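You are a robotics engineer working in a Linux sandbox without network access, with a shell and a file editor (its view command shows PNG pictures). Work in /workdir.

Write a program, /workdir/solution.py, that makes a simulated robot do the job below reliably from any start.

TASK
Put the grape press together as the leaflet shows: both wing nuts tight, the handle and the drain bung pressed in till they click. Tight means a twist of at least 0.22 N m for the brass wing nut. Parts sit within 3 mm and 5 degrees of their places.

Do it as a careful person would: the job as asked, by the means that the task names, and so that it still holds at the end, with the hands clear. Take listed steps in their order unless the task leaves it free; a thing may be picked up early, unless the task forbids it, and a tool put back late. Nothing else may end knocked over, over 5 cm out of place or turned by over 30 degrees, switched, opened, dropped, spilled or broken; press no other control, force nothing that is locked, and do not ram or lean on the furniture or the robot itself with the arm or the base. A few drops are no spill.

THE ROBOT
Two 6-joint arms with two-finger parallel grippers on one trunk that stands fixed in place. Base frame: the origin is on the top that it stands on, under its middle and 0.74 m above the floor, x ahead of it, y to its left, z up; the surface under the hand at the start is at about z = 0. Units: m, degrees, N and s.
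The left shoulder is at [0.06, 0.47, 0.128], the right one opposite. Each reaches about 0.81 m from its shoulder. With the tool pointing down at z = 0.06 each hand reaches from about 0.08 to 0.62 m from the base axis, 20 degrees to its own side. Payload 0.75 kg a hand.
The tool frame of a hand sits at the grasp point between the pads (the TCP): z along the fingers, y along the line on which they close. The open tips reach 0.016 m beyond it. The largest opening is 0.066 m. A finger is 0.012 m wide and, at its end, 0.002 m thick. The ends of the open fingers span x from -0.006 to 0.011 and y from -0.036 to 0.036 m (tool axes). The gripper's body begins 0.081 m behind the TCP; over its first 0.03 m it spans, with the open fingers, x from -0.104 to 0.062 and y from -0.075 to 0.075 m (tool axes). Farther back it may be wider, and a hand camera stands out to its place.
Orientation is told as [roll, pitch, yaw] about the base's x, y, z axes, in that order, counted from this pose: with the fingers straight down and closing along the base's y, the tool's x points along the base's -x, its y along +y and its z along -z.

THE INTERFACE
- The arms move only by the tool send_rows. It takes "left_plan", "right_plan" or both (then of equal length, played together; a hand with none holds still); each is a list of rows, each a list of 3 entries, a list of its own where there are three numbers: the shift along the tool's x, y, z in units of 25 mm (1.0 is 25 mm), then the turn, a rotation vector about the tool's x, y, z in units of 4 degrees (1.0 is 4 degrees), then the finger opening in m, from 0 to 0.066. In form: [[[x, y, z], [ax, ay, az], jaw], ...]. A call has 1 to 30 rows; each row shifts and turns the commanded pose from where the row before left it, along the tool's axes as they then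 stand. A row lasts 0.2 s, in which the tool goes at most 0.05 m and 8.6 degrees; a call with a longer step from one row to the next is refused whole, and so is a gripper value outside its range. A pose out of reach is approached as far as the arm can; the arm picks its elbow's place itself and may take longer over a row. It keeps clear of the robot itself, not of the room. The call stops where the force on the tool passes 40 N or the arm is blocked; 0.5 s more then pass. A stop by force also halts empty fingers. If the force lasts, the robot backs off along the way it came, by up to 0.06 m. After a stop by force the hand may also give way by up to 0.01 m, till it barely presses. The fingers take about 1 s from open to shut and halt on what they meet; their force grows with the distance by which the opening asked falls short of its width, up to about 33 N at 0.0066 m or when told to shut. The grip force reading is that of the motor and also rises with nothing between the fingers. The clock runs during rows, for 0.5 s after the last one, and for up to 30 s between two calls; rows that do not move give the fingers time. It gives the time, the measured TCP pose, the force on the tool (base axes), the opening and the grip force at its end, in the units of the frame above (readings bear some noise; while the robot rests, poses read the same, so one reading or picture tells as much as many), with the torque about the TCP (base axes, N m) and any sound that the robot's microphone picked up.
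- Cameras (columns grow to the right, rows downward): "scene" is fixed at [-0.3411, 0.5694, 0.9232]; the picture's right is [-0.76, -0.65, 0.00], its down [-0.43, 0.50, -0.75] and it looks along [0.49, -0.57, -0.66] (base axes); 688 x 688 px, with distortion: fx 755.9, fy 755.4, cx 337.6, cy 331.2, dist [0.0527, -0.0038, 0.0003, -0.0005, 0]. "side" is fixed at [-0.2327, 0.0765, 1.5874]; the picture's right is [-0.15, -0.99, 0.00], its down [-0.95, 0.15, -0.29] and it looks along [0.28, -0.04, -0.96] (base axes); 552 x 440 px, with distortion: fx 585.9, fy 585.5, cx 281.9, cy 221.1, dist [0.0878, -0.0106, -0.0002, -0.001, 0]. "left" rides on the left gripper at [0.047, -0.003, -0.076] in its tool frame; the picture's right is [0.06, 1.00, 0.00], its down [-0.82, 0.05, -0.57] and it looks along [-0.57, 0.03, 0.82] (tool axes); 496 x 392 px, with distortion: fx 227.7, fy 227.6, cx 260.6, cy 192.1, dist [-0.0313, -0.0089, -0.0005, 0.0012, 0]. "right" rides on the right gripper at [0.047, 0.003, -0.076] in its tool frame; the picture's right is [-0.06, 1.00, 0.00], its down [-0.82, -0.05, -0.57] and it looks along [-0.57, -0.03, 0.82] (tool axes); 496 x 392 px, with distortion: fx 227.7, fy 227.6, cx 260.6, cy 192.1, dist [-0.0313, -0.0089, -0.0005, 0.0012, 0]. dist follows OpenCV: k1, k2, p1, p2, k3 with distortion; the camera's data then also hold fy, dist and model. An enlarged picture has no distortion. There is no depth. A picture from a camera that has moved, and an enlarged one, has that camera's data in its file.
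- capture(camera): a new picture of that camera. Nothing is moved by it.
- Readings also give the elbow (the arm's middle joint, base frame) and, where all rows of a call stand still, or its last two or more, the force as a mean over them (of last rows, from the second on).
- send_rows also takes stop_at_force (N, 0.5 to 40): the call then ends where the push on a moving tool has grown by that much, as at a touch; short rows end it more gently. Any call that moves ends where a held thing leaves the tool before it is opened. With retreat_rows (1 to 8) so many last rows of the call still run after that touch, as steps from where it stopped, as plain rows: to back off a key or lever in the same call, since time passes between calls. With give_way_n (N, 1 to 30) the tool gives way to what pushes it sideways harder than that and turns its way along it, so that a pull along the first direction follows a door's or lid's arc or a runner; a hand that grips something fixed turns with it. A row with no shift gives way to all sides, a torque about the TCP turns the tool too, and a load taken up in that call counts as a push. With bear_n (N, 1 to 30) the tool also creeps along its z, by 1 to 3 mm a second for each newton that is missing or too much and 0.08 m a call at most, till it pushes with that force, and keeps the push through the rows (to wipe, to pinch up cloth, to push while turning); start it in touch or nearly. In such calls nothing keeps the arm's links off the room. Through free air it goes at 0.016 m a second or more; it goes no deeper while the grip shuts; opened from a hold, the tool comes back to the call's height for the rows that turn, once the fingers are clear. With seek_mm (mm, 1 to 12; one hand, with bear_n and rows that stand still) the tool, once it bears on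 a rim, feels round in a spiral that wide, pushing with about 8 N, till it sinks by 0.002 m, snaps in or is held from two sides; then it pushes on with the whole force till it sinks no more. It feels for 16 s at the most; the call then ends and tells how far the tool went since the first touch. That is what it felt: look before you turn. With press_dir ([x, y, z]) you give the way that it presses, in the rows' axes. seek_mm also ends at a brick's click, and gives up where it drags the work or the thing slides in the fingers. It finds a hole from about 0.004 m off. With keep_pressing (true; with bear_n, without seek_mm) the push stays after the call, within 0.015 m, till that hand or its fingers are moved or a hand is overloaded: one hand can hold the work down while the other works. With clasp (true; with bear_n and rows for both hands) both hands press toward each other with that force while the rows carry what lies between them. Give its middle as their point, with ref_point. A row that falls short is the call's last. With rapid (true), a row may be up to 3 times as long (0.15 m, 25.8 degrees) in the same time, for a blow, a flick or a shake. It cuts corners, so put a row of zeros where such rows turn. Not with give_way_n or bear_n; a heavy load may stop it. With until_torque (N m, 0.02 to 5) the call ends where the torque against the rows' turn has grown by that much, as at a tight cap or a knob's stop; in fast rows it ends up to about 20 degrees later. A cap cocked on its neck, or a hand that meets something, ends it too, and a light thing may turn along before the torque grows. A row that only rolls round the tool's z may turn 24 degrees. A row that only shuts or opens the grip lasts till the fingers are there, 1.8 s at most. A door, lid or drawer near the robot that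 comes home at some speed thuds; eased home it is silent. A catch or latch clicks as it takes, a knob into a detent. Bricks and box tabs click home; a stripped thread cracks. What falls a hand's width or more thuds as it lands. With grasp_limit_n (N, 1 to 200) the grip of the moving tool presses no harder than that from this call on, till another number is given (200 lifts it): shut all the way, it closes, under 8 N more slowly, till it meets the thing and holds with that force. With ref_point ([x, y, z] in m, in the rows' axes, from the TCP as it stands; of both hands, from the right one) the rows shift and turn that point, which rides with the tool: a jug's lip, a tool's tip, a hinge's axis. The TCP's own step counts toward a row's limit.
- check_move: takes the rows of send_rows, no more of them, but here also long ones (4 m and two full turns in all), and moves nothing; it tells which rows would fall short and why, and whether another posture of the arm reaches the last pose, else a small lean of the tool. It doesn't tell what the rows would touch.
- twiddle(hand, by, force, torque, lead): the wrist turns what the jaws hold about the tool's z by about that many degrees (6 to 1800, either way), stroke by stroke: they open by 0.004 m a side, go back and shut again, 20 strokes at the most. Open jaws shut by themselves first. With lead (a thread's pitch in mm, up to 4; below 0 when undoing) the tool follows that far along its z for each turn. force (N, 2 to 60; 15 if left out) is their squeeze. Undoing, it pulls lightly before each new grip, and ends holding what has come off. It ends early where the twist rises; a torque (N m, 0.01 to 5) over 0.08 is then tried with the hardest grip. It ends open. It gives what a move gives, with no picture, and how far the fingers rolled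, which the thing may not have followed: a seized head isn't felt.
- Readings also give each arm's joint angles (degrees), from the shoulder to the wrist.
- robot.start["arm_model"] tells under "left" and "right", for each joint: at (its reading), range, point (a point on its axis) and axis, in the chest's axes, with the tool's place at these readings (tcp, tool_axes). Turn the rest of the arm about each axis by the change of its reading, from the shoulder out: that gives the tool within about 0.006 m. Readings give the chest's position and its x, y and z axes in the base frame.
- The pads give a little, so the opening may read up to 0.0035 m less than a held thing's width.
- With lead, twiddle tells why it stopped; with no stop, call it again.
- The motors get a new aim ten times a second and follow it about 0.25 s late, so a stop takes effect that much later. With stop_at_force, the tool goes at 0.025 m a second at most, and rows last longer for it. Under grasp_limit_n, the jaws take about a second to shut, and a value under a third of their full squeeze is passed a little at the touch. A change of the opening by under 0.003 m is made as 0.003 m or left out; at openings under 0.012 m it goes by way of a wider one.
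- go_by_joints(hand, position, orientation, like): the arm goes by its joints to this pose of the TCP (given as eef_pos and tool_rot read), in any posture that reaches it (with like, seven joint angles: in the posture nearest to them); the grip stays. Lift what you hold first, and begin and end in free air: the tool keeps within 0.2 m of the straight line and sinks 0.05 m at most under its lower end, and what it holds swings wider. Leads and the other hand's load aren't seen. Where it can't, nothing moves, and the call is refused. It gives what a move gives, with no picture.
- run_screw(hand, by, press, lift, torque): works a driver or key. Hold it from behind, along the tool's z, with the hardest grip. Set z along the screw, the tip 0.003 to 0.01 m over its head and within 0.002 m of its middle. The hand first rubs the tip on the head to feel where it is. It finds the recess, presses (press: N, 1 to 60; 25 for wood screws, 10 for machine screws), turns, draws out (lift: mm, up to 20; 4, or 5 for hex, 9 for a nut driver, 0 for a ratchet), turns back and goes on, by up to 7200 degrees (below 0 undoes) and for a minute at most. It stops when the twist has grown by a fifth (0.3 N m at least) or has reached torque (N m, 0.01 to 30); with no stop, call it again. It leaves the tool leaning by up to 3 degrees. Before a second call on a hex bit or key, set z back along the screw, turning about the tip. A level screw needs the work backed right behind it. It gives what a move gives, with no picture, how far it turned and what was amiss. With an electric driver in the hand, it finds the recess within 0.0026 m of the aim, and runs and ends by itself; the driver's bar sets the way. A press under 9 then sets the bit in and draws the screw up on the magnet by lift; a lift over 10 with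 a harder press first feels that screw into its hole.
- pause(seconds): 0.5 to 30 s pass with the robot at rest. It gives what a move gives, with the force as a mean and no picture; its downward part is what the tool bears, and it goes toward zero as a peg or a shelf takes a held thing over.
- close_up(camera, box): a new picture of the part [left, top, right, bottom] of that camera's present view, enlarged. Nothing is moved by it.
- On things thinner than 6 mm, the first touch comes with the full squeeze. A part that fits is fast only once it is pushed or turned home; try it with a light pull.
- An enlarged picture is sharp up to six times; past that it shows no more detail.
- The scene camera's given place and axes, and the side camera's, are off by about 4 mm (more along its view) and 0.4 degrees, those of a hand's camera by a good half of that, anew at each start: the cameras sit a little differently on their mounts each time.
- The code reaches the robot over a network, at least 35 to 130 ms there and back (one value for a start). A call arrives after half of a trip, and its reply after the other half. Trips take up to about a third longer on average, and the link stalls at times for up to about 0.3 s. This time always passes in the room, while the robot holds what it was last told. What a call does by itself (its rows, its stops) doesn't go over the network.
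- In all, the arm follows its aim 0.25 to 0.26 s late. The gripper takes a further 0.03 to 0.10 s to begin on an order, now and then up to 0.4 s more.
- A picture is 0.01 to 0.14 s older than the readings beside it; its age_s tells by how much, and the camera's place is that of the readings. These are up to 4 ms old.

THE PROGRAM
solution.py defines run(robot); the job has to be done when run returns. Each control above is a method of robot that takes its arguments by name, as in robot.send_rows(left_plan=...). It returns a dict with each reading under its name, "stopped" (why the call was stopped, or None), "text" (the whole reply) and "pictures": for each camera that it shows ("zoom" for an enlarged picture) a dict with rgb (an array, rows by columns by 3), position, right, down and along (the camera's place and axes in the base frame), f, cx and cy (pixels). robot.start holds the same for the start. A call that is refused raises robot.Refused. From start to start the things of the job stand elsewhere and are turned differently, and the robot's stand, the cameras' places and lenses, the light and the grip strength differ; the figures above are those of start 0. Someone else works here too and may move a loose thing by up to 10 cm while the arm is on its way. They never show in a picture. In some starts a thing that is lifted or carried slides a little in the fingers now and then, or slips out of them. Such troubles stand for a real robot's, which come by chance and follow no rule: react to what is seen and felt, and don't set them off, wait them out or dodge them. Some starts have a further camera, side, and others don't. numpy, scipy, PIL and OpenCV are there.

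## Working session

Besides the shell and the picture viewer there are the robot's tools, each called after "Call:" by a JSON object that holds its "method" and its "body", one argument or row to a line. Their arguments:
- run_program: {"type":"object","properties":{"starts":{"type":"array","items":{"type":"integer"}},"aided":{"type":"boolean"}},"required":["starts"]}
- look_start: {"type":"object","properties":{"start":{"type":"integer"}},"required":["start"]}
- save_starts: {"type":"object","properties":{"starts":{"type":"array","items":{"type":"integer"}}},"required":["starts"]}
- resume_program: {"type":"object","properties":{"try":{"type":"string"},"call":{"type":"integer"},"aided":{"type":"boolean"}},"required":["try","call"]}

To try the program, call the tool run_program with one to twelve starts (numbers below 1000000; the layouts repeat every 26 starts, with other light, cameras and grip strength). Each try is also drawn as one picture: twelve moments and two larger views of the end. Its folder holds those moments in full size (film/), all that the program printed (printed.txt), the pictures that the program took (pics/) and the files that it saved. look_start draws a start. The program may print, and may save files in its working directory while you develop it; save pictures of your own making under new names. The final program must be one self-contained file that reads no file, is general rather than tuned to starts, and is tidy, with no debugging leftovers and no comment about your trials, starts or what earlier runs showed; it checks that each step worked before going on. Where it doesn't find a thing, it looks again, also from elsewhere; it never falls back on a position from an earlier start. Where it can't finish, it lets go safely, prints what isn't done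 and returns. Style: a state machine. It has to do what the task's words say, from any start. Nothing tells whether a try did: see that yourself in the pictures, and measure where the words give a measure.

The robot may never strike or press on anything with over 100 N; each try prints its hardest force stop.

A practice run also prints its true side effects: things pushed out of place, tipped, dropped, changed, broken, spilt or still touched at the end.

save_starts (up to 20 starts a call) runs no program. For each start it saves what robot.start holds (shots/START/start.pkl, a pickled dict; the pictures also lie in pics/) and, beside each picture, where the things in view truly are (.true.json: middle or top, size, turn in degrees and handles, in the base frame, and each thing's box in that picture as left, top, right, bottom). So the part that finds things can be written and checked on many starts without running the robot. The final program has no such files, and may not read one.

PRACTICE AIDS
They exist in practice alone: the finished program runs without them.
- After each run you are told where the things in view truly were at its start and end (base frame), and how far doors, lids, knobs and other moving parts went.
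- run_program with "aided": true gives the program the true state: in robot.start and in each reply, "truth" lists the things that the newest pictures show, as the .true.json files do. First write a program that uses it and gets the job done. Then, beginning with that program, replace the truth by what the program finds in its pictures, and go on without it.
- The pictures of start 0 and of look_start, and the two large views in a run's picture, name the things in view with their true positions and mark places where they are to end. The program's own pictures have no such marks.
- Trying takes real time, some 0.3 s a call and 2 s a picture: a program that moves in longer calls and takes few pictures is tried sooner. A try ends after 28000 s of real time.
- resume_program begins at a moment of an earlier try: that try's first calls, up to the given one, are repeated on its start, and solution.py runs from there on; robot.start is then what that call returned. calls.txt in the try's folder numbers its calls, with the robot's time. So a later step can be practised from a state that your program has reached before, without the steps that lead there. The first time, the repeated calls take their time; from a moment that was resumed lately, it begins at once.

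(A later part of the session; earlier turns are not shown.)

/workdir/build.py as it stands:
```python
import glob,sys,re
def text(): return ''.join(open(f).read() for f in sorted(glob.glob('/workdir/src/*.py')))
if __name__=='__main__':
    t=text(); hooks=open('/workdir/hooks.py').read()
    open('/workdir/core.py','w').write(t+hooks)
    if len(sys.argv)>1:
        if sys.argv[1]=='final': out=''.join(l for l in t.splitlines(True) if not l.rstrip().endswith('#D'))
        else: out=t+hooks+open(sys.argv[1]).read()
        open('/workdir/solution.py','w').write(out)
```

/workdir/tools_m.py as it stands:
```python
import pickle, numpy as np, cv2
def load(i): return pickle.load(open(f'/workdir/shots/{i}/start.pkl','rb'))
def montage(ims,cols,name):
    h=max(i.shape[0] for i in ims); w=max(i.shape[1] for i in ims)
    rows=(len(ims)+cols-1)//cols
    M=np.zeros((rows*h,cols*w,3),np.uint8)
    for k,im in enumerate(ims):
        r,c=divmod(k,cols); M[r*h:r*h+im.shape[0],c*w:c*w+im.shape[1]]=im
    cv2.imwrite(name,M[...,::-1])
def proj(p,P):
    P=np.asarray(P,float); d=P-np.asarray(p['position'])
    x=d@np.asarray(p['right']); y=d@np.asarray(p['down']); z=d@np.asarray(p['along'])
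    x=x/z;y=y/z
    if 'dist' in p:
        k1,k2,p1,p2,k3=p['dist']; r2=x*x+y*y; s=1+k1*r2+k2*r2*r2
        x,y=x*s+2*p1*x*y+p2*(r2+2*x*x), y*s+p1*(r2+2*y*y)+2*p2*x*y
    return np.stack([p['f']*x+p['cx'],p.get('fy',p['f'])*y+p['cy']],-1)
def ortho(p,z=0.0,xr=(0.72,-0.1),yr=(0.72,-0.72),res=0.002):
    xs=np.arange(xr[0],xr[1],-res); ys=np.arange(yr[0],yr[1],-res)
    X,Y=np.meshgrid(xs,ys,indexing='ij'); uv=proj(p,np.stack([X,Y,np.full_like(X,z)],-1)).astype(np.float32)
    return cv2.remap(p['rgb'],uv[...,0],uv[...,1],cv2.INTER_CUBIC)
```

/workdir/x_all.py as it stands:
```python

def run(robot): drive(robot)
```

View /workdir/tmp/a.png

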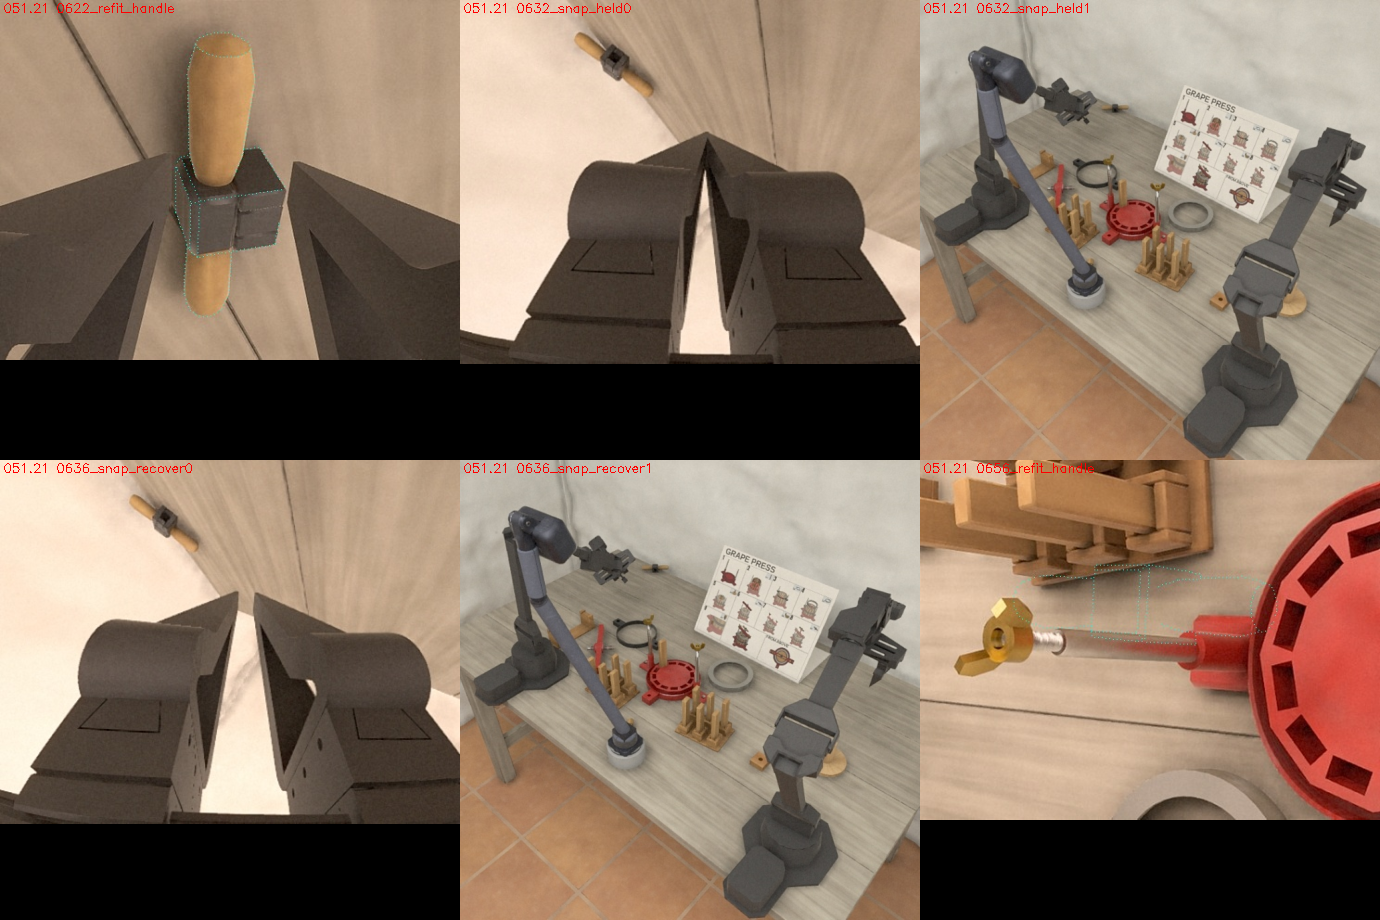

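```bash
cd /workdir && cat src/g_find.py && sed -n 80,140p src/h_cell.py
```

```text
# ---------------------------------------------------------------- finding things on the bench

CELL = 0.004
BENCH = np.array([(-0.075, -0.76), (0.66, 0.76)])


def seen_from_above(mesh, rest):
    """A mesh at rest as small masks, one for each material and height: +1 on it, -0.7 around it."""
    tri = place(rest, mesh.corners)[mesh.faces]
    reach = math.ceil(np.hypot(tri[..., 0], tri[..., 1]).max() / CELL) + 4
    x, y = (np.mgrid[-reach:reach + 1, -reach:reach + 1] + 0.01) * CELL
    top, material = np.full(x.shape, -1.0), np.zeros(x.shape, int)
    for corners, made_of in zip(tri, mesh.material):
        a, b, c = corners
        area = (b[0] - a[0]) * (c[1] - a[1]) - (b[1] - a[1]) * (c[0] - a[0])
        if area > 1e-9:
            w = [((u[0] - x) * (v[1] - y) - (u[1] - y) * (v[0] - x)) / area for u, v in ((b, c), (c, a), (a, b))]
            z = w[0] * a[2] + w[1] * b[2] + w[2] * c[2]
            hit = (np.minimum.reduce(w) >= 0) & (z > top)
            top[hit], material[hit] = z[hit], made_of
    away, nearest = distance_transform_edt(top < 0, return_indices=True)
    storey = max(0.012, top.max() / 8)
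    level, material = np.round(top / storey)[tuple(nearest)], material[tuple(nearest)]
    inside, around = (away == 0) & (material != STEEL), (away > 1.5) & (away < 3.2)
    weight = inside / inside.sum() - 0.7 * around / around.sum()
    groups = {(m, h) for m, h in zip(material[inside].tolist(), level[inside].tolist())}
    return [(m, h * storey, np.float32(weight * ((material == m) & (level == h)))) for m, h in sorted(groups)]


class Survey:
    """Colour maps of a part of the bench, put together from several views, and the things that they show."""

    def __init__(self, views, area=BENCH):
        low, high = np.maximum(area[0], BENCH[0]), np.minimum(area[1], BENCH[1])
        self.grid = np.stack(np.meshgrid(*map(np.arange, low, high, (CELL, CELL)), indexing="ij"), -1)
        self.views = views
        self.masks = [np.ones(view.picture.size[::-1], np.float32) for view in views]

    def explain(self, mesh, T):
        """Leaves the pixels of a known thing out of the maps."""
        for view, mask in zip(self.views, self.masks):
            tri = triangles_in_view([(mesh, view.to_camera @ T)])
            tri = tri[(tri[..., 2] > 0.02).all(1)]
            shape = np.zeros(mask.shape, np.uint8)
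            for corners in np.round(view.picture.pixels(tri)).astype(np.int32):
                cv2.fillConvexPoly(shape, corners, 1)
            reach = 1 + 2 * math.ceil(min(2 * MM * view.scale(T[:3, 3]), 12))
            mask[cv2.dilate(shape, np.ones((reach, reach))) > 0] = 0

    def layer(self, material, z):
        points = np.concatenate([self.grid, np.full(self.grid.shape[:2] + (1,), z)], 2)
        total, count = 0.0, 0.02
        for view, mask in zip(self.views, self.masks):
            uv, weight = view.sight(points)
            fresh = cv2.remap(mask, uv, None, cv2.INTER_NEAREST)
            total = total + weight * fresh * cv2.remap(view.picture.likeness(material), uv, None, cv2.INTER_LINEAR)
            count = count + weight * (0.1 + 0.9 * fresh)
        return np.float32(total / count)

    def places(self, kind, rest, count):
        """The best few (score, pose) pairs for a kind of thing in one of its resting poses."""
        period = 2 * math.pi / max(1, kind.turns if rest[2, 2] > 0.9 else 1)
        steps = 1 if rest[2, 2] > 0.9 and not kind.turns else math.ceil(period * max(kind.radius, 0.02) / 0.012)
        yaws = np.arange(-24, 25, 4) * DEG if kind is LEAFLET else np.arange(steps) * period / steps
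        masks, scores = [(self.layer(material, z), mask) for material, z, mask in seen_from_above(kind.mesh, rest)], []
        size = len(masks[0][1])
        for yaw in yaws:
            M = cv2.getRotationMatrix2D(((size - 1) / 2,) * 2, yaw / DEG, 1)
            scores.append(sum(cv2.filter2D(layer, -1, cv2.warpAffine(mask, M, (size, size)),
                                           borderType=cv2.BORDER_REPLICATE) for layer, mask in masks))
        best, which, found = np.max(scores, 0), np.argmax(scores, 0), []
        for _ in range(count):
            cell = np.unravel_index(np.argmax(best), best.shape)
            found.append((float(best[cell]), flat_pose(*self.grid[cell], yaws[which[cell]]) @ rest))
            best[np.linalg.norm(self.grid - self.grid[cell], axis=2) < max(0.025, 0.6 * kind.radius)] = -1
        return found

    def check(self, kind, T, looks=3):
        """Fits the edges of a thing in the views that show it best; gives the share found and the pose."""
        points = place(T, kind.balls[None, ::3, :3])
        weights = [view.sight(points)[1].mean() for view in self.views]
        views = [self.views[k] for k in np.argsort(weights)[::-1][:looks] if weights[k] > 0]
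        doubt = max(4, 40 * kind.radius)
        cov = about(spread((doubt, doubt, 0.5), (0.3, 0.3, max(2, 0.3 / kind.radius))), T[:3, 3] - place(T, kind.centre))
        starts = [T] if T[2, 2] > 0.9 else [T, spun(T, place(T, kind.centre), math.pi)]
        results = [(0.0, T)]
        for start in starts if views else ():
            fits = [find_pose(kind.mesh, start, cov, [view], 1, 400) for view in views]
            shares = np.array([fit.share * min(1.0, fit.count / 25) for fit in fits])
            nudge = shares ** 3 @ [offset(start, fit.T) for fit in fits] / max((shares ** 3).sum(), 1e-9)
            results.append((float(shares.mean()), nudged(start, nudge)))
        return max(results, key=lambda result: result[0])

    def find(self, kind, rests, tries=5):
        """The likeliest places of a thing, best first, each as a score from 0 to 1 and a pose."""
        seeds = sorted((seed for rest in rests for seed in self.places(kind, rest, tries)), key=lambda seed: -seed[0])
        found = [(0.0, None)]
        for score, T in seeds[:tries + 2 * len(rests) - 2]:
            if score > max(0.15, 0.7 * seeds[0][0]):
                share, T = self.check(kind, T)
                found.append((math.sqrt(score * max(share, 0.1)), T))
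        return sorted(found, key=lambda pair: -pair[0])


# ---------------------------------------------------------------- calibration

class Calibration:
    """Joint offsets and camera mounts of both arms and the base's pose, from sightings of the base."""

    ARM_SPREAD = np.r_[np.array([1.0, 0.7, 0.7, 2.5, 1.5, 2.5]) * DEG, [2 * MM] * 3, [0.25 * DEG] * 3]

    def __init__(self, arms, base):
        self.arms, self.first, self.base = arms, base, base
        self.stiffness = np.diag(np.r_[self.ARM_SPREAD, self.ARM_SPREAD, 8 * MM, 8 * MM, 0.5 * MM, 1.5 * DEG] ** -2.0)
        self.x, self.cov = np.zeros(28), np.linalg.inv(self.stiffness)
        self.sightings = []

    def slopes(self, arm, reading):
        """How the base's apparent misplacement changes with the unknowns."""
        q, J = reading + arm.offsets, np.zeros((6, 28))
        axes, first = arm.forward(q)[:3, :3], 12 * self.arms.index(arm)
        J[:, first:first + 6] = arm.jacobian(q, self.base[:3, 3])
        J[:3, first + 6:first + 9] = J[3:, first + 9:first + 12] = axes
        J[:3, first + 9:first + 12] = np.cross(axes.T, self.base[:3, 3] - arm.camera(reading)[:3, 3]).T
        J[[0, 1, 2, 5], [24, 25, 26, 27]] = -1
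        return J

    def doubt(self, arm, reading):
        J = self.slopes(arm, reading)
        return J @ self.cov @ J.T

    def add_fingers(self, arm, pictures):
        """Places a camera on its hand by the fingertips that it sees."""
        views = [View(picture, arm.nominal_mount) for picture in pictures]
        cov = about(spread(2, 0.25), -arm.nominal_mount[:3, 3])
        fit = fit_pose(finger_edges(), np.eye(4), cov, views, widths=(6, 4, 3, 2, 1.5, 1, 0.7, 0.6))
        if fit.share > 0.45:
            self.sightings.append((arm, None, inverse(arm.nominal_mount) @ fit.T, np.linalg.inv(spread(0.35, 0.5))))
            self.solve()

    def add(self, arm, reading, fit):
        seen = inverse(arm.camera(reading)) @ fit.T
        self.sightings.append((arm, reading, seen, np.linalg.inv(fit.cov + spread((0.15, 0.15, 0.4), 0.1))))
        self.solve()

    def misfit(self, arm, reading, seen):
        if reading is not None:
            return self.slopes(arm, reading), offset(self.base, arm.camera(reading) @ seen)
        J, first = np.zeros((6, 28)), 12 * self.arms.index(arm) + 6
        J[:, first:first + 6] = np.eye(6)
        J[:3, first + 3:first + 6] = np.cross(np.eye(3), -arm.mount[:3, 3]).T
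        return J, offset(np.eye(4), arm.mount @ seen)

    def solve(self):
        for round_ in range(5):
            H, g = self.stiffness.copy(), self.stiffness @ self.x
            for arm, reading, seen, weight in self.sightings:
                J, miss = self.misfit(arm, reading, seen)
                weight = weight / (1 + (miss @ weight @ miss / 12 if round_ > 1 else 0))
                H, g = H + J.T @ weight @ J, g + J.T @ weight @ miss
            self.cov = np.linalg.inv(H)
            self.x = self.x - self.cov @ g
            for arm, values in zip(self.arms, self.x[:24].reshape(2, 12)):
                arm.offsets, arm.mount_error = values[:6], values[6:]
            self.base = nudged(self.first, np.r_[self.x[24:27], 0, 0, self.x[27]])


def viewpoints(arm, target, distances, slants=(0, 20, 40), aside=-13 * DEG):
    """Postures from which the hand camera has the target between the open fingers."""
    toward, found = rot_y(aside), []
    for slant in slants:
        for bearing in np.arange(0, 360, 45) if slant else (0,):
            for spin in np.arange(0, 360, 30):
                R = rot_z(bearing * DEG) @ rot_y(slant * DEG) @ rot_z(spin * DEG) @ FINGERS_DOWN
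                for distance in distances:
                    T = pose(target - R[:, 2] * distance, R @ toward.T) @ pose(-arm.mount[:3, 3])
                    found += [q for q in arm.postures(T) if q[4] > 20 * DEG and abs(q[3]) < 80 * DEG and q[2] > 50 * DEG]
    return found


def travel_time(arm, a, b):
    d = offset(arm.forward(a), arm.forward(b))
    return max(norm(d[:3]) / 0.16, np.abs(a - b).max() / (37 * DEG))
        for arm in self.arms:
            self.calibration.add_fingers(arm, [picture for picture in self.pictures if picture.arm is arm])
        return fit

    def sight_base(self, picture, blockers=(), least=0.42):
        """Fits the base in a hand camera's picture and, if it shows well, improves the calibration."""
        calibration = self.calibration
        doubt = calibration.doubt(picture.arm, picture.reading)
        wide = np.trace(doubt[:3, :3]) > (5 * MM) ** 2
        fit = find_pose(BASE.mesh, calibration.base, doubt + spread(1.5, 0.5), [self.view(picture, blockers)],
                        tries=4 if wide else 1, samples=5000 if wide else 300)
        good = fit.share > least and fit.count > 150
        if good:
            calibration.add(picture.arm, picture.reading, fit)
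        return fit if good else None

    def calibrate(self, arm, wanted=7):
        calibration, seen = self.calibration, 0
        options = self.high_viewpoints(arm, calibration.base[:3, 3] + UP * 0.03, (0.3, 0.34))
        noise = np.linalg.inv(spread((0.3, 0.3, 0.8), 0.25))

        def worth(q):
            gain = np.linalg.slogdet(np.eye(6) + noise @ calibration.doubt(arm, q - arm.offsets))[1]
            time = travel_time(arm, arm.q, q)
            return (gain if seen else 0) - 0.35 * time - 0.05 * time ** 2
        while options and seen < wanted:
            q = options.pop(int(np.argmax([worth(q) for q in options])))
            if arm.allows(q) and self.go_high(arm, q):
                self.pictures.append(arm.photo())
                seen += self.sight_base(self.pictures[-1]) is not None
        return seen

    def find_things(self):
        survey = Survey([self.view(picture) for picture in self.pictures])
        self.base = Thing(BASE, self.calibration.base)
        self.things = [self.base]
        survey.explain(BASE.mesh, self.base.T)
        for kind in (LEAFLET, FULL_RACK, FULL_RACK, BEAM, FOLLOWER, HOOP, TOP, CRADLE, HANDLE, BLOCK, NUT, NUT, BUNG):
            score, T = survey.find(kind, kind.rests)[0]
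            LOG('find', kind.name, score)  #D
            if score > (0.2 if kind.grips else 0.3):
                survey.explain(kind.mesh, T)
                self.things.append(Thing(RACK if kind is FULL_RACK else kind, T))
                if kind is FULL_RACK:
                    self.things += [Thing(STAVE, T @ pose(np.r_[at, RACK_FLOOR_Z] * MM)) for at in POCKETS]
            elif kind.grips:
                self.lost.append((Thing(kind, np.eye(4)), None))
        self.pictures = []

    def all(self, kind):
        return [thing for thing in self.things if thing.kind is kind]

    def loose(self, kind):
        return [thing for thing in self.all(kind) if thing.seat is None]

    def solids(self, *without):
        return STAND + [solid for thing in self.things if thing not in without for solid in thing.solids()]

    def blockers(self, *without):
        return [(thing.kind.mesh, thing.T) for thing in self.things if thing not in without]
```

```bash
cd /workdir && cp -r src tmp/src_ctx14 && python3 build.py x_all.py
```

```text
(no output)
```

Call:
{"method": "run_program", "body": {
  "starts": [145,147,148,149,150,151,152,153,155,156]
}}

```text
start 145: the program ran to its end; ended at 1577 s after 834 calls; force stops 0; side effects: none; picture: runs/052_start145/film.png
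truly, at the start (base frame, m): oak stave middle [0.18, 0.162, 0.066], turned -125.0 degrees; oak stave middle [0.222, 0.132, 0.066], turned -125.0 degrees; oak stave middle [0.153, 0.124, 0.066], turned -125.0 degrees; oak stave middle [0.196, 0.094, 0.066], turned -125.0 degrees; oak stave middle [0.127, 0.087, 0.066], turned -125.0 degrees; oak stave middle [0.169, 0.057, 0.066], turned -125.0 degrees; oak stave middle [0.227, -0.246, 0.066], turned -91.0 degrees; oak stave middle [0.279, -0.247, 0.066], turned -91.0 degrees; oak stave middle [0.226, -0.292, 0.066], turned -91.0 degrees; oak stave middle [0.278, -0.293, 0.066], turned -91.0 degrees; oak stave middle [0.225, -0.338, 0.066], turned -91.0 degrees; oak stave middle [0.277, -0.339, 0.066], turned -91.0 degrees; black eared hoop middle [0.407, 0.098, 0.008], turned 91.0 degrees; tinned top hoop middle [0.411, -0.225, 0.01], turned -102.0 degrees; press follower middle [0.503, -0.432, 0.042], turned 24.0 degrees; red press beam middle [0.431, 0.103, 0.044], turned 114.0 degrees
truly, at the end (base frame, m): oak stave middle [0.254, -0.009, 0.07], turned 135.0 degrees; oak stave middle [0.28, 0.006, 0.07], turned -75.0 degrees; oak stave middle [0.254, -0.091, 0.07], turned -135.0 degrees; oak stave middle [0.31, 0.006, 0.07], turned -104.0 degrees; oak stave middle [0.336, -0.009, 0.07], turned -135.0 degrees; oak stave middle [0.351, -0.035, 0.07], turned -165.0 degrees; oak stave middle [0.28, -0.106, 0.07], turned -105.0 degrees; oak stave middle [0.336, -0.091, 0.07], turned -45.0 degrees; oak stave middle [0.239, -0.035, 0.07], turned -15.0 degrees; oak stave middle [0.351, -0.065, 0.07], turned -15.0 degrees; oak stave middle [0.31, -0.106, 0.07], turned -75.0 degrees; oak stave middle [0.239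, -0.065, 0.07], turned 15.0 degrees; black eared hoop middle [0.295, -0.05, 0.07], turned 90.0 degrees; tinned top hoop middle [0.295, -0.05, 0.121], turned -149.0 degrees; press follower middle [0.295, -0.051, 0.072], turned 83.0 degrees; red press beam middle [0.294, -0.051, 0.163], turned -90.0 degrees
END 20 t 1577

start 147: the program ran to its end; ended at 1497 s after 820 calls; force stops 0; side effects: none; picture: runs/052_start147/film.png
truly, at the start (base frame, m): oak stave middle [0.066, 0.24, 0.066], turned -52.0 degrees; oak stave middle [0.107, 0.272, 0.066], turned -52.0 degrees; oak stave middle [0.094, 0.203, 0.066], turned -52.0 degrees; oak stave middle [0.135, 0.235, 0.066], turned -52.0 degrees; oak stave middle [0.122, 0.167, 0.066], turned -52.0 degrees; oak stave middle [0.163, 0.199, 0.066], turned -52.0 degrees; oak stave middle [0.175, -0.175, 0.066], turned -104.0 degrees; oak stave middle [0.226, -0.188, 0.066], turned -104.0 degrees; oak stave middle [0.164, -0.22, 0.066], turned -104.0 degrees; oak stave middle [0.214, -0.233, 0.066], turned -104.0 degrees; oak stave middle [0.153, -0.265, 0.066], turned -104.0 degrees; oak stave middle [0.203, -0.277, 0.066], turned -104.0 degrees; black eared hoop middle [0.395, 0.215, 0.008], turned -90.0 degrees; tinned top hoop middle [0.429, -0.113, 0.01], turned 74.0 degrees; press follower middle [0.446, -0.29, 0.042], turned -164.0 degrees; red press beam middle [0.504, 0.381, 0.044], turned 93.0 degrees
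truly, at the end (base frame, m): oak stave middle [0.254, -0.042, 0.07], turned -135.0 degrees; oak stave middle [0.31, 0.056, 0.07], turned 75.0 degrees; oak stave middle [0.28, 0.056, 0.07], turned -75.0 degrees; oak stave middle [0.336, 0.041, 0.07], turned -135.0 degrees; oak stave middle [0.254, 0.041, 0.07], turned -45.0 degrees; oak stave middle [0.238, -0.015, 0.07], turned -165.0 degrees; oak stave middle [0.28, -0.056, 0.07], turned -105.0 degrees; oak stave middle [0.351, 0.015, 0.07], turned 15.0 degrees; oak stave middle [0.336, -0.041, 0.07], turned -45.0 degrees; oak stave middle [0.31, -0.056, 0.07], turned 105.0 degrees; oak stave middle [0.351, -0.015, 0.07], turned -15.0 degrees; oak stave middle [0.239, 0.015, 0.07], turned -15.0 degrees; black eared hoop middle [0.295, 0.001, 0.07], turned -90.0 degrees; tinned top hoop middle [0.295, 0.0, 0.121], turned 106.0 degrees; press follower middle [0.294, 0.001, 0.072], turned -87.0 degrees; red press beam middle [0.295, 0.0, 0.163], turned 90.0 degrees
Setback in take: the wing nut is not where it was
END 20 t 1497

start 148: the program ran to its end; ended at 1652 s after 930 calls; force stops 0; side effects: none; picture: runs/052_start148/film.png
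truly, at the start (base frame, m): oak stave middle [0.162, 0.201, 0.066], turned -122.0 degrees; oak stave middle [0.206, 0.174, 0.066], turned -122.0 degrees; oak stave middle [0.137, 0.162, 0.066], turned -122.0 degrees; oak stave middle [0.182, 0.135, 0.066], turned -122.0 degrees; oak stave middle [0.113, 0.123, 0.066], turned -122.0 degrees; oak stave middle [0.157, 0.096, 0.066], turned -122.0 degrees; oak stave middle [0.169, -0.096, 0.066], turned -83.0 degrees; oak stave middle [0.221, -0.09, 0.066], turned -83.0 degrees; oak stave middle [0.174, -0.142, 0.066], turned -83.0 degrees; oak stave middle [0.226, -0.136, 0.066], turned -83.0 degrees; oak stave middle [0.18, -0.187, 0.066], turned -83.0 degrees; oak stave middle [0.231, -0.181, 0.066], turned -83.0 degrees; black eared hoop middle [0.395, 0.215, 0.008], turned -90.0 degrees; tinned top hoop middle [0.391, -0.122, 0.01], turned -4.0 degrees; press follower middle [0.336, -0.327, 0.042], turned 100.0 degrees; red press beam middle [0.346, 0.139, 0.044], turned -97.0 degrees
truly, at the end (base frame, m): oak stave middle [0.239, -0.015, 0.07], turned -165.0 degrees; oak stave middle [0.336, 0.041, 0.07], turned -135.0 degrees; oak stave middle [0.28, 0.056, 0.07], turned -75.0 degrees; oak stave middle [0.31, 0.056, 0.07], turned -105.0 degrees; oak stave middle [0.254, 0.041, 0.07], turned -45.0 degrees; oak stave middle [0.254, -0.041, 0.07], turned -135.0 degrees; oak stave middle [0.351, 0.015, 0.07], turned 15.0 degrees; oak stave middle [0.28, -0.056, 0.07], turned -105.0 degrees; oak stave middle [0.336, -0.041, 0.07], turned -45.0 degrees; oak stave middle [0.31, -0.056, 0.07], turned 105.0 degrees; oak stave middle [0.351, -0.015, 0.07], turned -15.0 degrees; oak stave middle [0.239, 0.015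, 0.07], turned -14.0 degrees; black eared hoop middle [0.295, 0.0, 0.07], turned -90.0 degrees; tinned top hoop middle [0.295, 0.001, 0.121], turned -68.0 degrees; press follower middle [0.296, 0.002, 0.072], turned 175.0 degrees; red press beam middle [0.295, 0.0, 0.163], turned -90.0 degrees
Setback in take: the top hoop is not where it was
END 20 t 1652

start 149: the program ran to its end; ended at 1795 s after 976 calls; force stops 0; side effects: none; picture: runs/052_start149/film.png
truly, at the start (base frame, m): oak stave middle [0.176, 0.321, 0.066], turned -115.0 degrees; oak stave middle [0.223, 0.299, 0.066], turned -115.0 degrees; oak stave middle [0.156, 0.279, 0.066], turned -115.0 degrees; oak stave middle [0.203, 0.257, 0.066], turned -115.0 degrees; oak stave middle [0.137, 0.238, 0.066], turned -115.0 degrees; oak stave middle [0.184, 0.215, 0.066], turned -115.0 degrees; oak stave middle [0.178, -0.082, 0.066], turned -104.0 degrees; oak stave middle [0.228, -0.094, 0.066], turned -104.0 degrees; oak stave middle [0.167, -0.126, 0.066], turned -104.0 degrees; oak stave middle [0.217, -0.139, 0.066], turned -104.0 degrees; oak stave middle [0.156, -0.171, 0.066], turned -104.0 degrees; oak stave middle [0.207, -0.183, 0.066], turned -104.0 degrees; black eared hoop middle [0.419, 0.257, 0.008], turned 86.0 degrees; tinned top hoop middle [0.355, -0.163, 0.01], turned -84.0 degrees; press follower middle [0.335, -0.331, 0.042], turned 84.0 degrees; red press beam middle [0.487, 0.424, 0.044], turned -176.0 degrees
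truly, at the end (base frame, m): oak stave middle [0.336, 0.059, 0.07], turned -45.0 degrees; oak stave middle [0.351, 0.085, 0.07], turned 165.0 degrees; oak stave middle [0.31, 0.044, 0.07], turned -75.0 degrees; oak stave middle [0.335, 0.14, 0.07], turned -135.0 degrees; oak stave middle [0.351, 0.115, 0.07], turned 15.0 degrees; oak stave middle [0.254, 0.059, 0.07], turned -135.0 degrees; oak stave middle [0.28, 0.044, 0.07], turned -105.0 degrees; oak stave middle [0.28, 0.156, 0.07], turned -75.0 degrees; oak stave middle [0.31, 0.156, 0.07], turned 75.0 degrees; oak stave middle [0.254, 0.141, 0.07], turned -45.0 degrees; oak stave middle [0.239, 0.115, 0.07], turned -15.0 degrees; oak stave middle [0.239, 0.085, 0.07], turned 15.0 degrees; black eared hoop middle [0.296, 0.099, 0.07], turned 90.0 degrees; tinned top hoop middle [0.295, 0.1, 0.121], turned 112.0 degrees; press follower middle [0.295, 0.1, 0.072], turned 101.0 degrees; red press beam middle [0.294, 0.099, 0.163], turned -90.0 degrees
END 20 t 1795

start 150: the program ran to its end; ended at 1942 s after 1078 calls; force stops 0; side effects: none; picture: runs/052_start150/film.png
truly, at the start (base frame, m): oak stave middle [0.115, 0.268, 0.066], turned -70.0 degrees; oak stave middle [0.163, 0.286, 0.066], turned -70.0 degrees; oak stave middle [0.13, 0.225, 0.066], turned -70.0 degrees; oak stave middle [0.179, 0.243, 0.066], turned -70.0 degrees; oak stave middle [0.146, 0.181, 0.066], turned -70.0 degrees; oak stave middle [0.195, 0.199, 0.066], turned -70.0 degrees; oak stave middle [0.262, -0.11, 0.066], turned -112.0 degrees; oak stave middle [0.31, -0.13, 0.066], turned -112.0 degrees; oak stave middle [0.244, -0.153, 0.066], turned -112.0 degrees; oak stave middle [0.292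, -0.172, 0.066], turned -112.0 degrees; oak stave middle [0.227, -0.195, 0.066], turned -112.0 degrees; oak stave middle [0.275, -0.215, 0.066], turned -112.0 degrees; black eared hoop middle [0.363, 0.33, 0.008], turned -74.0 degrees; tinned top hoop middle [0.509, -0.213, 0.01], turned 114.0 degrees; press follower middle [0.468, -0.392, 0.042], turned 73.0 degrees; red press beam middle [0.198, 0.587, 0.044], turned -53.0 degrees
truly, at the end (base frame, m): oak stave middle [0.336, 0.141, 0.07], turned -135.0 degrees; oak stave middle [0.254, 0.059, 0.07], turned -135.0 degrees; oak stave middle [0.351, 0.115, 0.07], turned 15.0 degrees; oak stave middle [0.336, 0.059, 0.07], turned 135.0 degrees; oak stave middle [0.31, 0.156, 0.07], turned 75.0 degrees; oak stave middle [0.31, 0.044, 0.07], turned 105.0 degrees; oak stave middle [0.28, 0.156, 0.07], turned -75.0 degrees; oak stave middle [0.28, 0.044, 0.07], turned -105.0 degrees; oak stave middle [0.254, 0.141, 0.07], turned -45.0 degrees; oak stave middle [0.351, 0.085, 0.07], turned -15.0 degrees; oak stave middle [0.24, 0.115, 0.07], turned -15.0 degrees; oak stave middle [0.239, 0.085, 0.07], turned 15.0 degrees; black eared hoop middle [0.295, 0.1, 0.07], turned -90.0 degrees; tinned top hoop middle [0.295, 0.1, 0.121], turned -143.0 degrees; press follower middle [0.295, 0.099, 0.072], turned 74.0 degrees; red press beam middle [0.296, 0.101, 0.163], turned 90.0 degrees
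END 20 t 1942

start 151: the program ran to its end; ended at 1727 s after 938 calls; force stops 0; side effects: none; picture: runs/052_start151/film.png
truly, at the start (base frame, m): oak stave middle [0.115, 0.257, 0.066], turned -86.0 degrees; oak stave middle [0.167, 0.26, 0.066], turned -86.0 degrees; oak stave middle [0.118, 0.211, 0.066], turned -86.0 degrees; oak stave middle [0.17, 0.214, 0.066], turned -86.0 degrees; oak stave middle [0.121, 0.165, 0.066], turned -86.0 degrees; oak stave middle [0.173, 0.168, 0.066], turned -86.0 degrees; oak stave middle [0.17, -0.061, 0.066], turned -82.0 degrees; oak stave middle [0.221, -0.054, 0.066], turned -82.0 degrees; oak stave middle [0.176, -0.107, 0.066], turned -82.0 degrees; oak stave middle [0.228, -0.099, 0.066], turned -82.0 degrees; oak stave middle [0.183, -0.152, 0.066], turned -82.0 degrees; oak stave middle [0.234, -0.145, 0.066], turned -82.0 degrees; black eared hoop middle [0.391, 0.355, 0.008], turned -92.0 degrees; tinned top hoop middle [0.43, -0.017, 0.01], turned -104.0 degrees; press follower middle [0.327, -0.413, 0.042], turned -79.0 degrees; red press beam middle [0.391, 0.482, 0.044], turned 102.0 degrees
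truly, at the end (base frame, m): oak stave middle [0.336, 0.141, 0.07], turned -135.0 degrees; oak stave middle [0.351, 0.085, 0.07], turned 165.0 degrees; oak stave middle [0.351, 0.115, 0.07], turned 15.0 degrees; oak stave middle [0.254, 0.059, 0.07], turned -135.0 degrees; oak stave middle [0.254, 0.142, 0.07], turned -45.0 degrees; oak stave middle [0.336, 0.059, 0.07], turned 135.0 degrees; oak stave middle [0.31, 0.044, 0.07], turned 105.0 degrees; oak stave middle [0.28, 0.156, 0.07], turned -75.0 degrees; oak stave middle [0.31, 0.156, 0.07], turned 75.0 degrees; oak stave middle [0.28, 0.044, 0.07], turned -105.0 degrees; oak stave middle [0.239, 0.115, 0.07], turned -15.0 degrees; oak stave middle [0.239, 0.085, 0.07], turned 15.0 degrees; black eared hoop middle [0.295, 0.101, 0.07], turned -90.0 degrees; tinned top hoop middle [0.295, 0.1, 0.121], turned -30.0 degrees; press follower middle [0.296, 0.099, 0.072], turned -61.0 degrees; red press beam middle [0.295, 0.099, 0.163], turned 90.0 degrees
Setback in take: the wing nut lies another way
Setback in take: the fingers missed the handle
Setback in choose: no way to take the handle
END 20 t 1727

start 152: the program ran to its end; ended at 1726 s after 946 calls; force stops 0; side effects: none; picture: runs/052_start152/film.png
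truly, at the start (base frame, m): oak stave middle [0.127, 0.321, 0.066], turned -79.0 degrees; oak stave middle [0.178, 0.332, 0.066], turned -79.0 degrees; oak stave middle [0.137, 0.276, 0.066], turned -79.0 degrees; oak stave middle [0.188, 0.287, 0.066], turned -79.0 degrees; oak stave middle [0.146, 0.231, 0.066], turned -79.0 degrees; oak stave middle [0.197, 0.241, 0.066], turned -79.0 degrees; oak stave middle [0.227, -0.115, 0.066], turned -86.0 degrees; oak stave middle [0.279, -0.112, 0.066], turned -86.0 degrees; oak stave middle [0.23, -0.161, 0.066], turned -86.0 degrees; oak stave middle [0.282, -0.158, 0.066], turned -86.0 degrees; oak stave middle [0.233, -0.207, 0.066], turned -86.0 degrees; oak stave middle [0.285, -0.203, 0.066], turned -86.0 degrees; black eared hoop middle [0.412, 0.221, 0.008], turned -96.0 degrees; tinned top hoop middle [0.422, -0.086, 0.01], turned 13.0 degrees; press follower middle [0.496, -0.343, 0.042], turned -57.0 degrees; red press beam middle [0.43, 0.23, 0.044], turned -98.0 degrees
truly, at the end (base frame, m): oak stave middle [0.31, 0.044, 0.07], turned -75.0 degrees; oak stave middle [0.336, 0.059, 0.07], turned -45.0 degrees; oak stave middle [0.351, 0.115, 0.07], turned 15.0 degrees; oak stave middle [0.336, 0.141, 0.07], turned -135.0 degrees; oak stave middle [0.28, 0.156, 0.07], turned -75.0 degrees; oak stave middle [0.254, 0.059, 0.07], turned -135.0 degrees; oak stave middle [0.31, 0.156, 0.07], turned 75.0 degrees; oak stave middle [0.28, 0.044, 0.07], turned -105.0 degrees; oak stave middle [0.254, 0.141, 0.07], turned -45.0 degrees; oak stave middle [0.239, 0.115, 0.07], turned -15.0 degrees; oak stave middle [0.351, 0.085, 0.07], turned 165.0 degrees; oak stave middle [0.239, 0.085, 0.07], turned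 15.0 degrees; black eared hoop middle [0.295, 0.101, 0.07], turned -90.0 degrees; tinned top hoop middle [0.296, 0.098, 0.121], turned 45.0 degrees; press follower middle [0.294, 0.101, 0.072], turned -161.0 degrees; red press beam middle [0.295, 0.1, 0.163], turned -90.0 degrees
END 20 t 1726

start 153: the program ran to its end; ended at 2062 s after 1135 calls; force stops 0; side effects: none; picture: runs/052_start153/film.png
truly, at the start (base frame, m): oak stave middle [0.166, 0.351, 0.066], turned -98.0 degrees; oak stave middle [0.217, 0.343, 0.066], turned -98.0 degrees; oak stave middle [0.16, 0.305, 0.066], turned -98.0 degrees; oak stave middle [0.211, 0.298, 0.066], turned -98.0 degrees; oak stave middle [0.153, 0.259, 0.066], turned -98.0 degrees; oak stave middle [0.205, 0.252, 0.066], turned -98.0 degrees; oak stave middle [0.099, -0.082, 0.066], turned -87.0 degrees; oak stave middle [0.151, -0.079, 0.066], turned -87.0 degrees; oak stave middle [0.101, -0.127, 0.066], turned -87.0 degrees; oak stave middle [0.153, -0.125, 0.066], turned -87.0 degrees; oak stave middle [0.104, -0.173, 0.066], turned -87.0 degrees; oak stave middle [0.156, -0.171, 0.066], turned -87.0 degrees; black eared hoop middle [0.421, 0.278, 0.008], turned -83.0 degrees; tinned top hoop middle [0.436, -0.105, 0.01], turned -97.0 degrees; press follower middle [0.468, -0.281, 0.042], turned -35.0 degrees; red press beam middle [0.491, 0.456, 0.044], turned -91.0 degrees
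truly, at the end (base frame, m): oak stave middle [0.31, 0.044, 0.07], turned -75.0 degrees; oak stave middle [0.336, 0.141, 0.07], turned -135.0 degrees; oak stave middle [0.336, 0.059, 0.07], turned -45.0 degrees; oak stave middle [0.254, 0.059, 0.07], turned -135.0 degrees; oak stave middle [0.351, 0.115, 0.07], turned 15.0 degrees; oak stave middle [0.28, 0.156, 0.07], turned -74.0 degrees; oak stave middle [0.239, 0.085, 0.07], turned -165.0 degrees; oak stave middle [0.28, 0.044, 0.07], turned -105.0 degrees; oak stave middle [0.31, 0.156, 0.07], turned 75.0 degrees; oak stave middle [0.254, 0.141, 0.07], turned -45.0 degrees; oak stave middle [0.239, 0.115, 0.07], turned -15.0 degrees; oak stave middle [0.351, 0.085, 0.07], turned -15.0 degrees; black eared hoop middle [0.295, 0.1, 0.07], turned -90.0 degrees; tinned top hoop middle [0.295, 0.1, 0.121], turned 22.0 degrees; press follower middle [0.295, 0.098, 0.072], turned 57.0 degrees; red press beam middle [0.295, 0.099, 0.163], turned -90.0 degrees
Setback in take: the top hoop is not where it was
END 20 t 2062

start 155: the program ran to its end; ended at 1693 s after 907 calls; force stops 0; side effects: none; picture: runs/052_start155/film.png
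truly, at the start (base frame, m): oak stave middle [0.102, 0.165, 0.066], turned -83.0 degrees; oak stave middle [0.154, 0.172, 0.066], turned -83.0 degrees; oak stave middle [0.108, 0.12, 0.066], turned -83.0 degrees; oak stave middle [0.16, 0.127, 0.066], turned -83.0 degrees; oak stave middle [0.114, 0.074, 0.066], turned -83.0 degrees; oak stave middle [0.166, 0.081, 0.066], turned -83.0 degrees; oak stave middle [0.221, -0.231, 0.066], turned -86.0 degrees; oak stave middle [0.273, -0.228, 0.066], turned -86.0 degrees; oak stave middle [0.224, -0.277, 0.066], turned -86.0 degrees; oak stave middle [0.276, -0.274, 0.066], turned -86.0 degrees; oak stave middle [0.227, -0.323, 0.066], turned -86.0 degrees; oak stave middle [0.279, -0.32, 0.066], turned -86.0 degrees; black eared hoop middle [0.384, 0.191, 0.008], turned 93.0 degrees; tinned top hoop middle [0.414, -0.183, 0.01], turned 81.0 degrees; press follower middle [0.479, -0.408, 0.042], turned 137.0 degrees; red press beam middle [0.524, 0.305, 0.044], turned 35.0 degrees
truly, at the end (base frame, m): oak stave middle [0.31, 0.056, 0.07], turned 75.0 degrees; oak stave middle [0.239, -0.015, 0.07], turned -165.0 degrees; oak stave middle [0.254, 0.041, 0.07], turned -45.0 degrees; oak stave middle [0.254, -0.041, 0.07], turned -135.0 degrees; oak stave middle [0.336, 0.041, 0.07], turned -135.0 degrees; oak stave middle [0.28, 0.056, 0.07], turned -75.0 degrees; oak stave middle [0.28, -0.056, 0.07], turned -105.0 degrees; oak stave middle [0.336, -0.041, 0.07], turned -45.0 degrees; oak stave middle [0.24, 0.015, 0.07], turned -15.0 degrees; oak stave middle [0.351, -0.015, 0.07], turned -15.0 degrees; oak stave middle [0.31, -0.056, 0.07], turned -75.0 degrees; oak stave middle [0.351, 0.015, 0.07],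 turned 15.0 degrees; black eared hoop middle [0.295, 0.0, 0.07], turned 90.0 degrees; tinned top hoop middle [0.295, 0.0, 0.121], turned 22.0 degrees; press follower middle [0.296, 0.001, 0.072], turned -149.0 degrees; red press beam middle [0.294, 0.0, 0.163], turned -90.0 degrees
Setback in take: the wing nut lies another way
END 20 t 1693

start 156: the program ran to its end; ended at 1532 s after 809 calls; force stops 0; side effects: none; picture: runs/052_start156/film.png
truly, at the start (base frame, m): oak stave middle [0.083, 0.144, 0.066], turned -80.0 degrees; oak stave middle [0.134, 0.153, 0.066], turned -80.0 degrees; oak stave middle [0.091, 0.098, 0.066], turned -80.0 degrees; oak stave middle [0.143, 0.108, 0.066], turned -80.0 degrees; oak stave middle [0.1, 0.053, 0.066], turned -80.0 degrees; oak stave middle [0.151, 0.062, 0.066], turned -80.0 degrees; oak stave middle [0.187, -0.304, 0.066], turned -84.0 degrees; oak stave middle [0.239, -0.298, 0.066], turned -84.0 degrees; oak stave middle [0.192, -0.349, 0.066], turned -84.0 degrees; oak stave middle [0.244, -0.344, 0.066], turned -84.0 degrees; oak stave middle [0.197, -0.395, 0.066], turned -84.0 degrees; oak stave middle [0.249, -0.39, 0.066], turned -84.0 degrees; black eared hoop middle [0.425, 0.051, 0.008], turned -83.0 degrees; tinned top hoop middle [0.426, -0.221, 0.01], turned 79.0 degrees; press follower middle [0.439, -0.531, 0.042], turned -156.0 degrees; red press beam middle [0.377, 0.071, 0.044], turned 98.0 degrees
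truly, at the end (base frame, m): oak stave middle [0.239, -0.115, 0.07], turned 15.0 degrees; oak stave middle [0.31, -0.044, 0.07], turned -105.0 degrees; oak stave middle [0.239, -0.085, 0.07], turned -15.0 degrees; oak stave middle [0.28, -0.156, 0.07], turned 75.0 degrees; oak stave middle [0.336, -0.059, 0.07], turned -135.0 degrees; oak stave middle [0.28, -0.044, 0.07], turned -75.0 degrees; oak stave middle [0.254, -0.141, 0.07], turned -135.0 degrees; oak stave middle [0.254, -0.059, 0.07], turned -45.0 degrees; oak stave middle [0.31, -0.156, 0.07], turned -75.0 degrees; oak stave middle [0.351, -0.115, 0.07], turned -15.0 degrees; oak stave middle [0.336, -0.141, 0.07], turned -45.0 degrees; oak stave middle [0.351, -0.085, 0.07], turned 15.0 degrees; black eared hoop middle [0.294, -0.1, 0.07], turned -90.0 degrees; tinned top hoop middle [0.295, -0.1, 0.121], turned 61.0 degrees; press follower middle [0.294, -0.1, 0.072], turned -156.0 degrees; red press beam middle [0.295, -0.1, 0.163], turned -90.0 degrees
Setback in take: the hand does not get to the handle
END 20 t 1532
```

```bash
cd /workdir && cat tmp/endv.py && ./py tmp/endv.py 052; for d in runs/052_start*; do echo $d; grep -E ' tight | twists |snap|seated' $d/log.txt | grep -v ' snap [a-z]' | tail -9 | cut -c1-150 | grep -E 'tight|snap|True'; done
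```

```text
import sys,glob,cv2,numpy as np
from tools_m import montage
# endv.py RUN [starts]: end view crop + last nut, handle and bung fits
run=sys.argv[1]; ims=[]
ds=[f'/workdir/runs/{run}_start{s}' for s in sys.argv[2:]] or sorted(glob.glob(f'/workdir/runs/{run}_start*'))
for d in ds:
    f=sorted(glob.glob(d+'/film/*.png'))
    if not f: continue
    im=cv2.imread(f[-1])[...,::-1].astype(int)
    red=(im[...,0]>1.9*im[...,1]+12)&(im[...,0]>1.9*im[...,2]+12)&(abs(im[...,1]-im[...,2])<14)
    b=cv2.blur(red.astype(np.float32),(61,61)); y,x=np.unravel_index(b.argmax(),b.shape)
    x=np.clip(x,70,im.shape[1]-70); y=np.clip(y-12,70,im.shape[0]-70)
    c=cv2.resize((255*(im[y-70:y+70,x-70:x+70]/255.)**.7).astype(np.uint8),(300,300),interpolation=cv2.INTER_CUBIC)
    cv2.putText(c,d.split('start')[-1],(3,16),0,.55,(0,0,255),2); ims.append(c)
montage(ims,5,'/workdir/tmp/a.png'); print(len(ims))
10
runs/052_start145
625 1192 tight 0.37 [0.3 0.6 0.0|0.1 -0.3 -0.0]
726 1379 tight 0.32 [-0.3 1.2 -0.3|0.2 -0.3 0.0]
786 1492 !! send_rows None ['heard: snap'] [87.4, 69.2] 
789 1495 seated [-0.6 -1.2 -0.7|-0.1 -1.2 -0.1] high -0.41 True
828 1564 !! send_rows None ['heard: snap'] [87.4, 93.2] 
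831 1568 seated [1.3 -1.2 -1.6|0.1 -2.8 -0.0] high -1.14 True
runs/052_start147
584 1074 tight 0.43 [0.0 -0.4 0.4|-0.0 -0.5 -0.0]
714 1305 tight 0.39 [-0.4 -0.2 -0.1|0.6 0.1 -0.0]
768 1398 !! send_rows None ['heard: snap'] [67.0, 87.4] 
771 1401 seated [-2.4 -1.5 -0.1|-0.1 0.1 0.1] high 0.07 True
814 1485 !! send_rows None ['heard: snap'] [88.0, 78.0] 
817 1488 seated [0.6 2.2 1.2|0.5 -2.5 -0.0] high 1.59 True
runs/052_start148
623 1115 tight 0.43 [1.2 0.3 -0.2|-0.3 -0.3 -0.0]
755 1341 tight 0.33 [0.0 -1.3 0.1|0.7 0.0 -0.0]
817 1448 !! send_rows None ['heard: snap'] [89.0, 67.4] 
820 1451 seated [0.7 -0.2 -0.1|0.7 0.6 0.7] high 0.58 True
924 1639 !! send_rows None ['heard: snap'] [77.2, 87.4] 
927 1643 seated [0.1 0.7 -1.0|-1.8 -2.3 0.0] high -0.53 True
runs/052_start149
646 1195 tight 0.29 [0.1 1.1 0.1|0.4 0.1 -0.0]
793 1476 tight 0.37 [1.1 0.4 0.9|-0.9 0.6 0.0]
857 1593 !! send_rows None ['heard: snap'] [67.7, 87.9] 
860 1597 seated [-0.8 -0.2 -0.2|-0.2 0.2 0.1] high -0.05 True
970 1782 !! send_rows None ['heard: snap'] [104.4, 88.0] 
973 1786 seated [0.4 -1.3 0.3|-3.3 -0.6 0.0] high 0.82 True
runs/052_start150
775 1410 tight 0.36 [-1.0 -0.2 0.1|-0.1 0.6 -0.0]
941 1707 tight 0.35 [1.3 0.1 0.9|-0.8 0.1 0.0]
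998 1799 !! send_rows None ['heard: snap'] [67.0, 88.4] 
1001 1802 seated [-0.1 0.5 -0.5|-0.2 0.1 -0.1] high -0.32 True
1072 1930 !! send_rows None ['heard: snap'] [104.2, 87.2] 
1075 1934 seated [1.1 -0.9 -0.4|-1.4 -0.6 0.0] high -0.21 True
runs/052_start151
630 1174 tight 0.36 [0.1 1.0 -0.0|-0.4 -0.3 0.0]
781 1466 tight 0.34 [0.4 1.0 0.4|0.1 -0.2 0.0]
885 1642 !! send_rows None ['heard: snap'] [68.1, 88.8] 
888 1646 seated [-0.4 0.5 -0.3|-0.4 0.5 0.0] high 0.11 True
932 1716 !! send_rows None ['heard: snap'] [105.4, 88.8] 
935 1718 seated [0.2 -0.6 0.0|-2.6 -3.1 -0.1] high 0.58 True
runs/052_start152
795 1466 tight 0.38 [-0.9 0.2 -0.6|0.3 -0.7 -0.0]
851 1562 !! send_rows None ['heard: snap'] [67.0, 87.3] 
854 1566 seated [-1.1 0.6 -0.4|0.4 -0.9 -0.0] high -0.02 True
940 1714 !! send_rows None ['heard: snap'] [103.8, 87.5] 
943 1718 seated [0.8 0.1 -1.1|-0.2 -2.3 -0.0] high -0.73 True
runs/052_start153
897 1621 tight 0.38 [0.4 0.8 -0.2|0.2 0.6 0.0]
1017 1842 tight 0.32 [-1.7 0.4 -0.7|0.2 -0.5 0.0]
1071 1946 !! send_rows None ['heard: snap'] [68.1, 88.7] 
1074 1950 seated [-1.2 0.0 -1.7|-0.1 -0.1 -0.1] high -1.61 True
1129 2050 !! send_rows None ['heard: snap'] [106.1, 88.3] 
1132 2053 seated [0.3 1.5 -1.2|-1.0 -3.4 -0.0] high -0.73 True
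runs/052_start155
601 1142 tight 0.43 [-0.3 0.6 -0.9|-0.6 -0.5 0.0]
777 1465 tight 0.42 [-1.2 -0.2 0.6|0.4 -0.4 0.0]
833 1560 !! send_rows None ['heard: snap'] [66.5, 87.4] 
836 1563 seated [-0.8 -0.6 -1.7|-0.6 0.2 -0.0] high -1.12 True
901 1680 !! send_rows None ['heard: snap'] [77.5, 88.0] 
904 1684 seated [0.9 0.4 -1.7|-2.0 -0.3 0.0] high -1.38 True
runs/052_start156
591 1128 tight 0.37 [1.4 -0.1 -0.2|0.9 -0.0 -0.0]
694 1326 tight 0.39 [0.8 -0.5 -1.3|0.5 -0.3 -0.0]
761 1448 !! send_rows None ['heard: snap'] [88.4, 68.8] 
764 1451 seated [-0.7 -0.8 -1.9|0.0 0.3 0.4] high -1.82 True
803 1519 !! send_rows None ['heard: snap'] [88.4, 106.5] 
806 1522 seated [0.5 0.3 -0.5|0.4 -1.8 0.0] high -0.19 True
```

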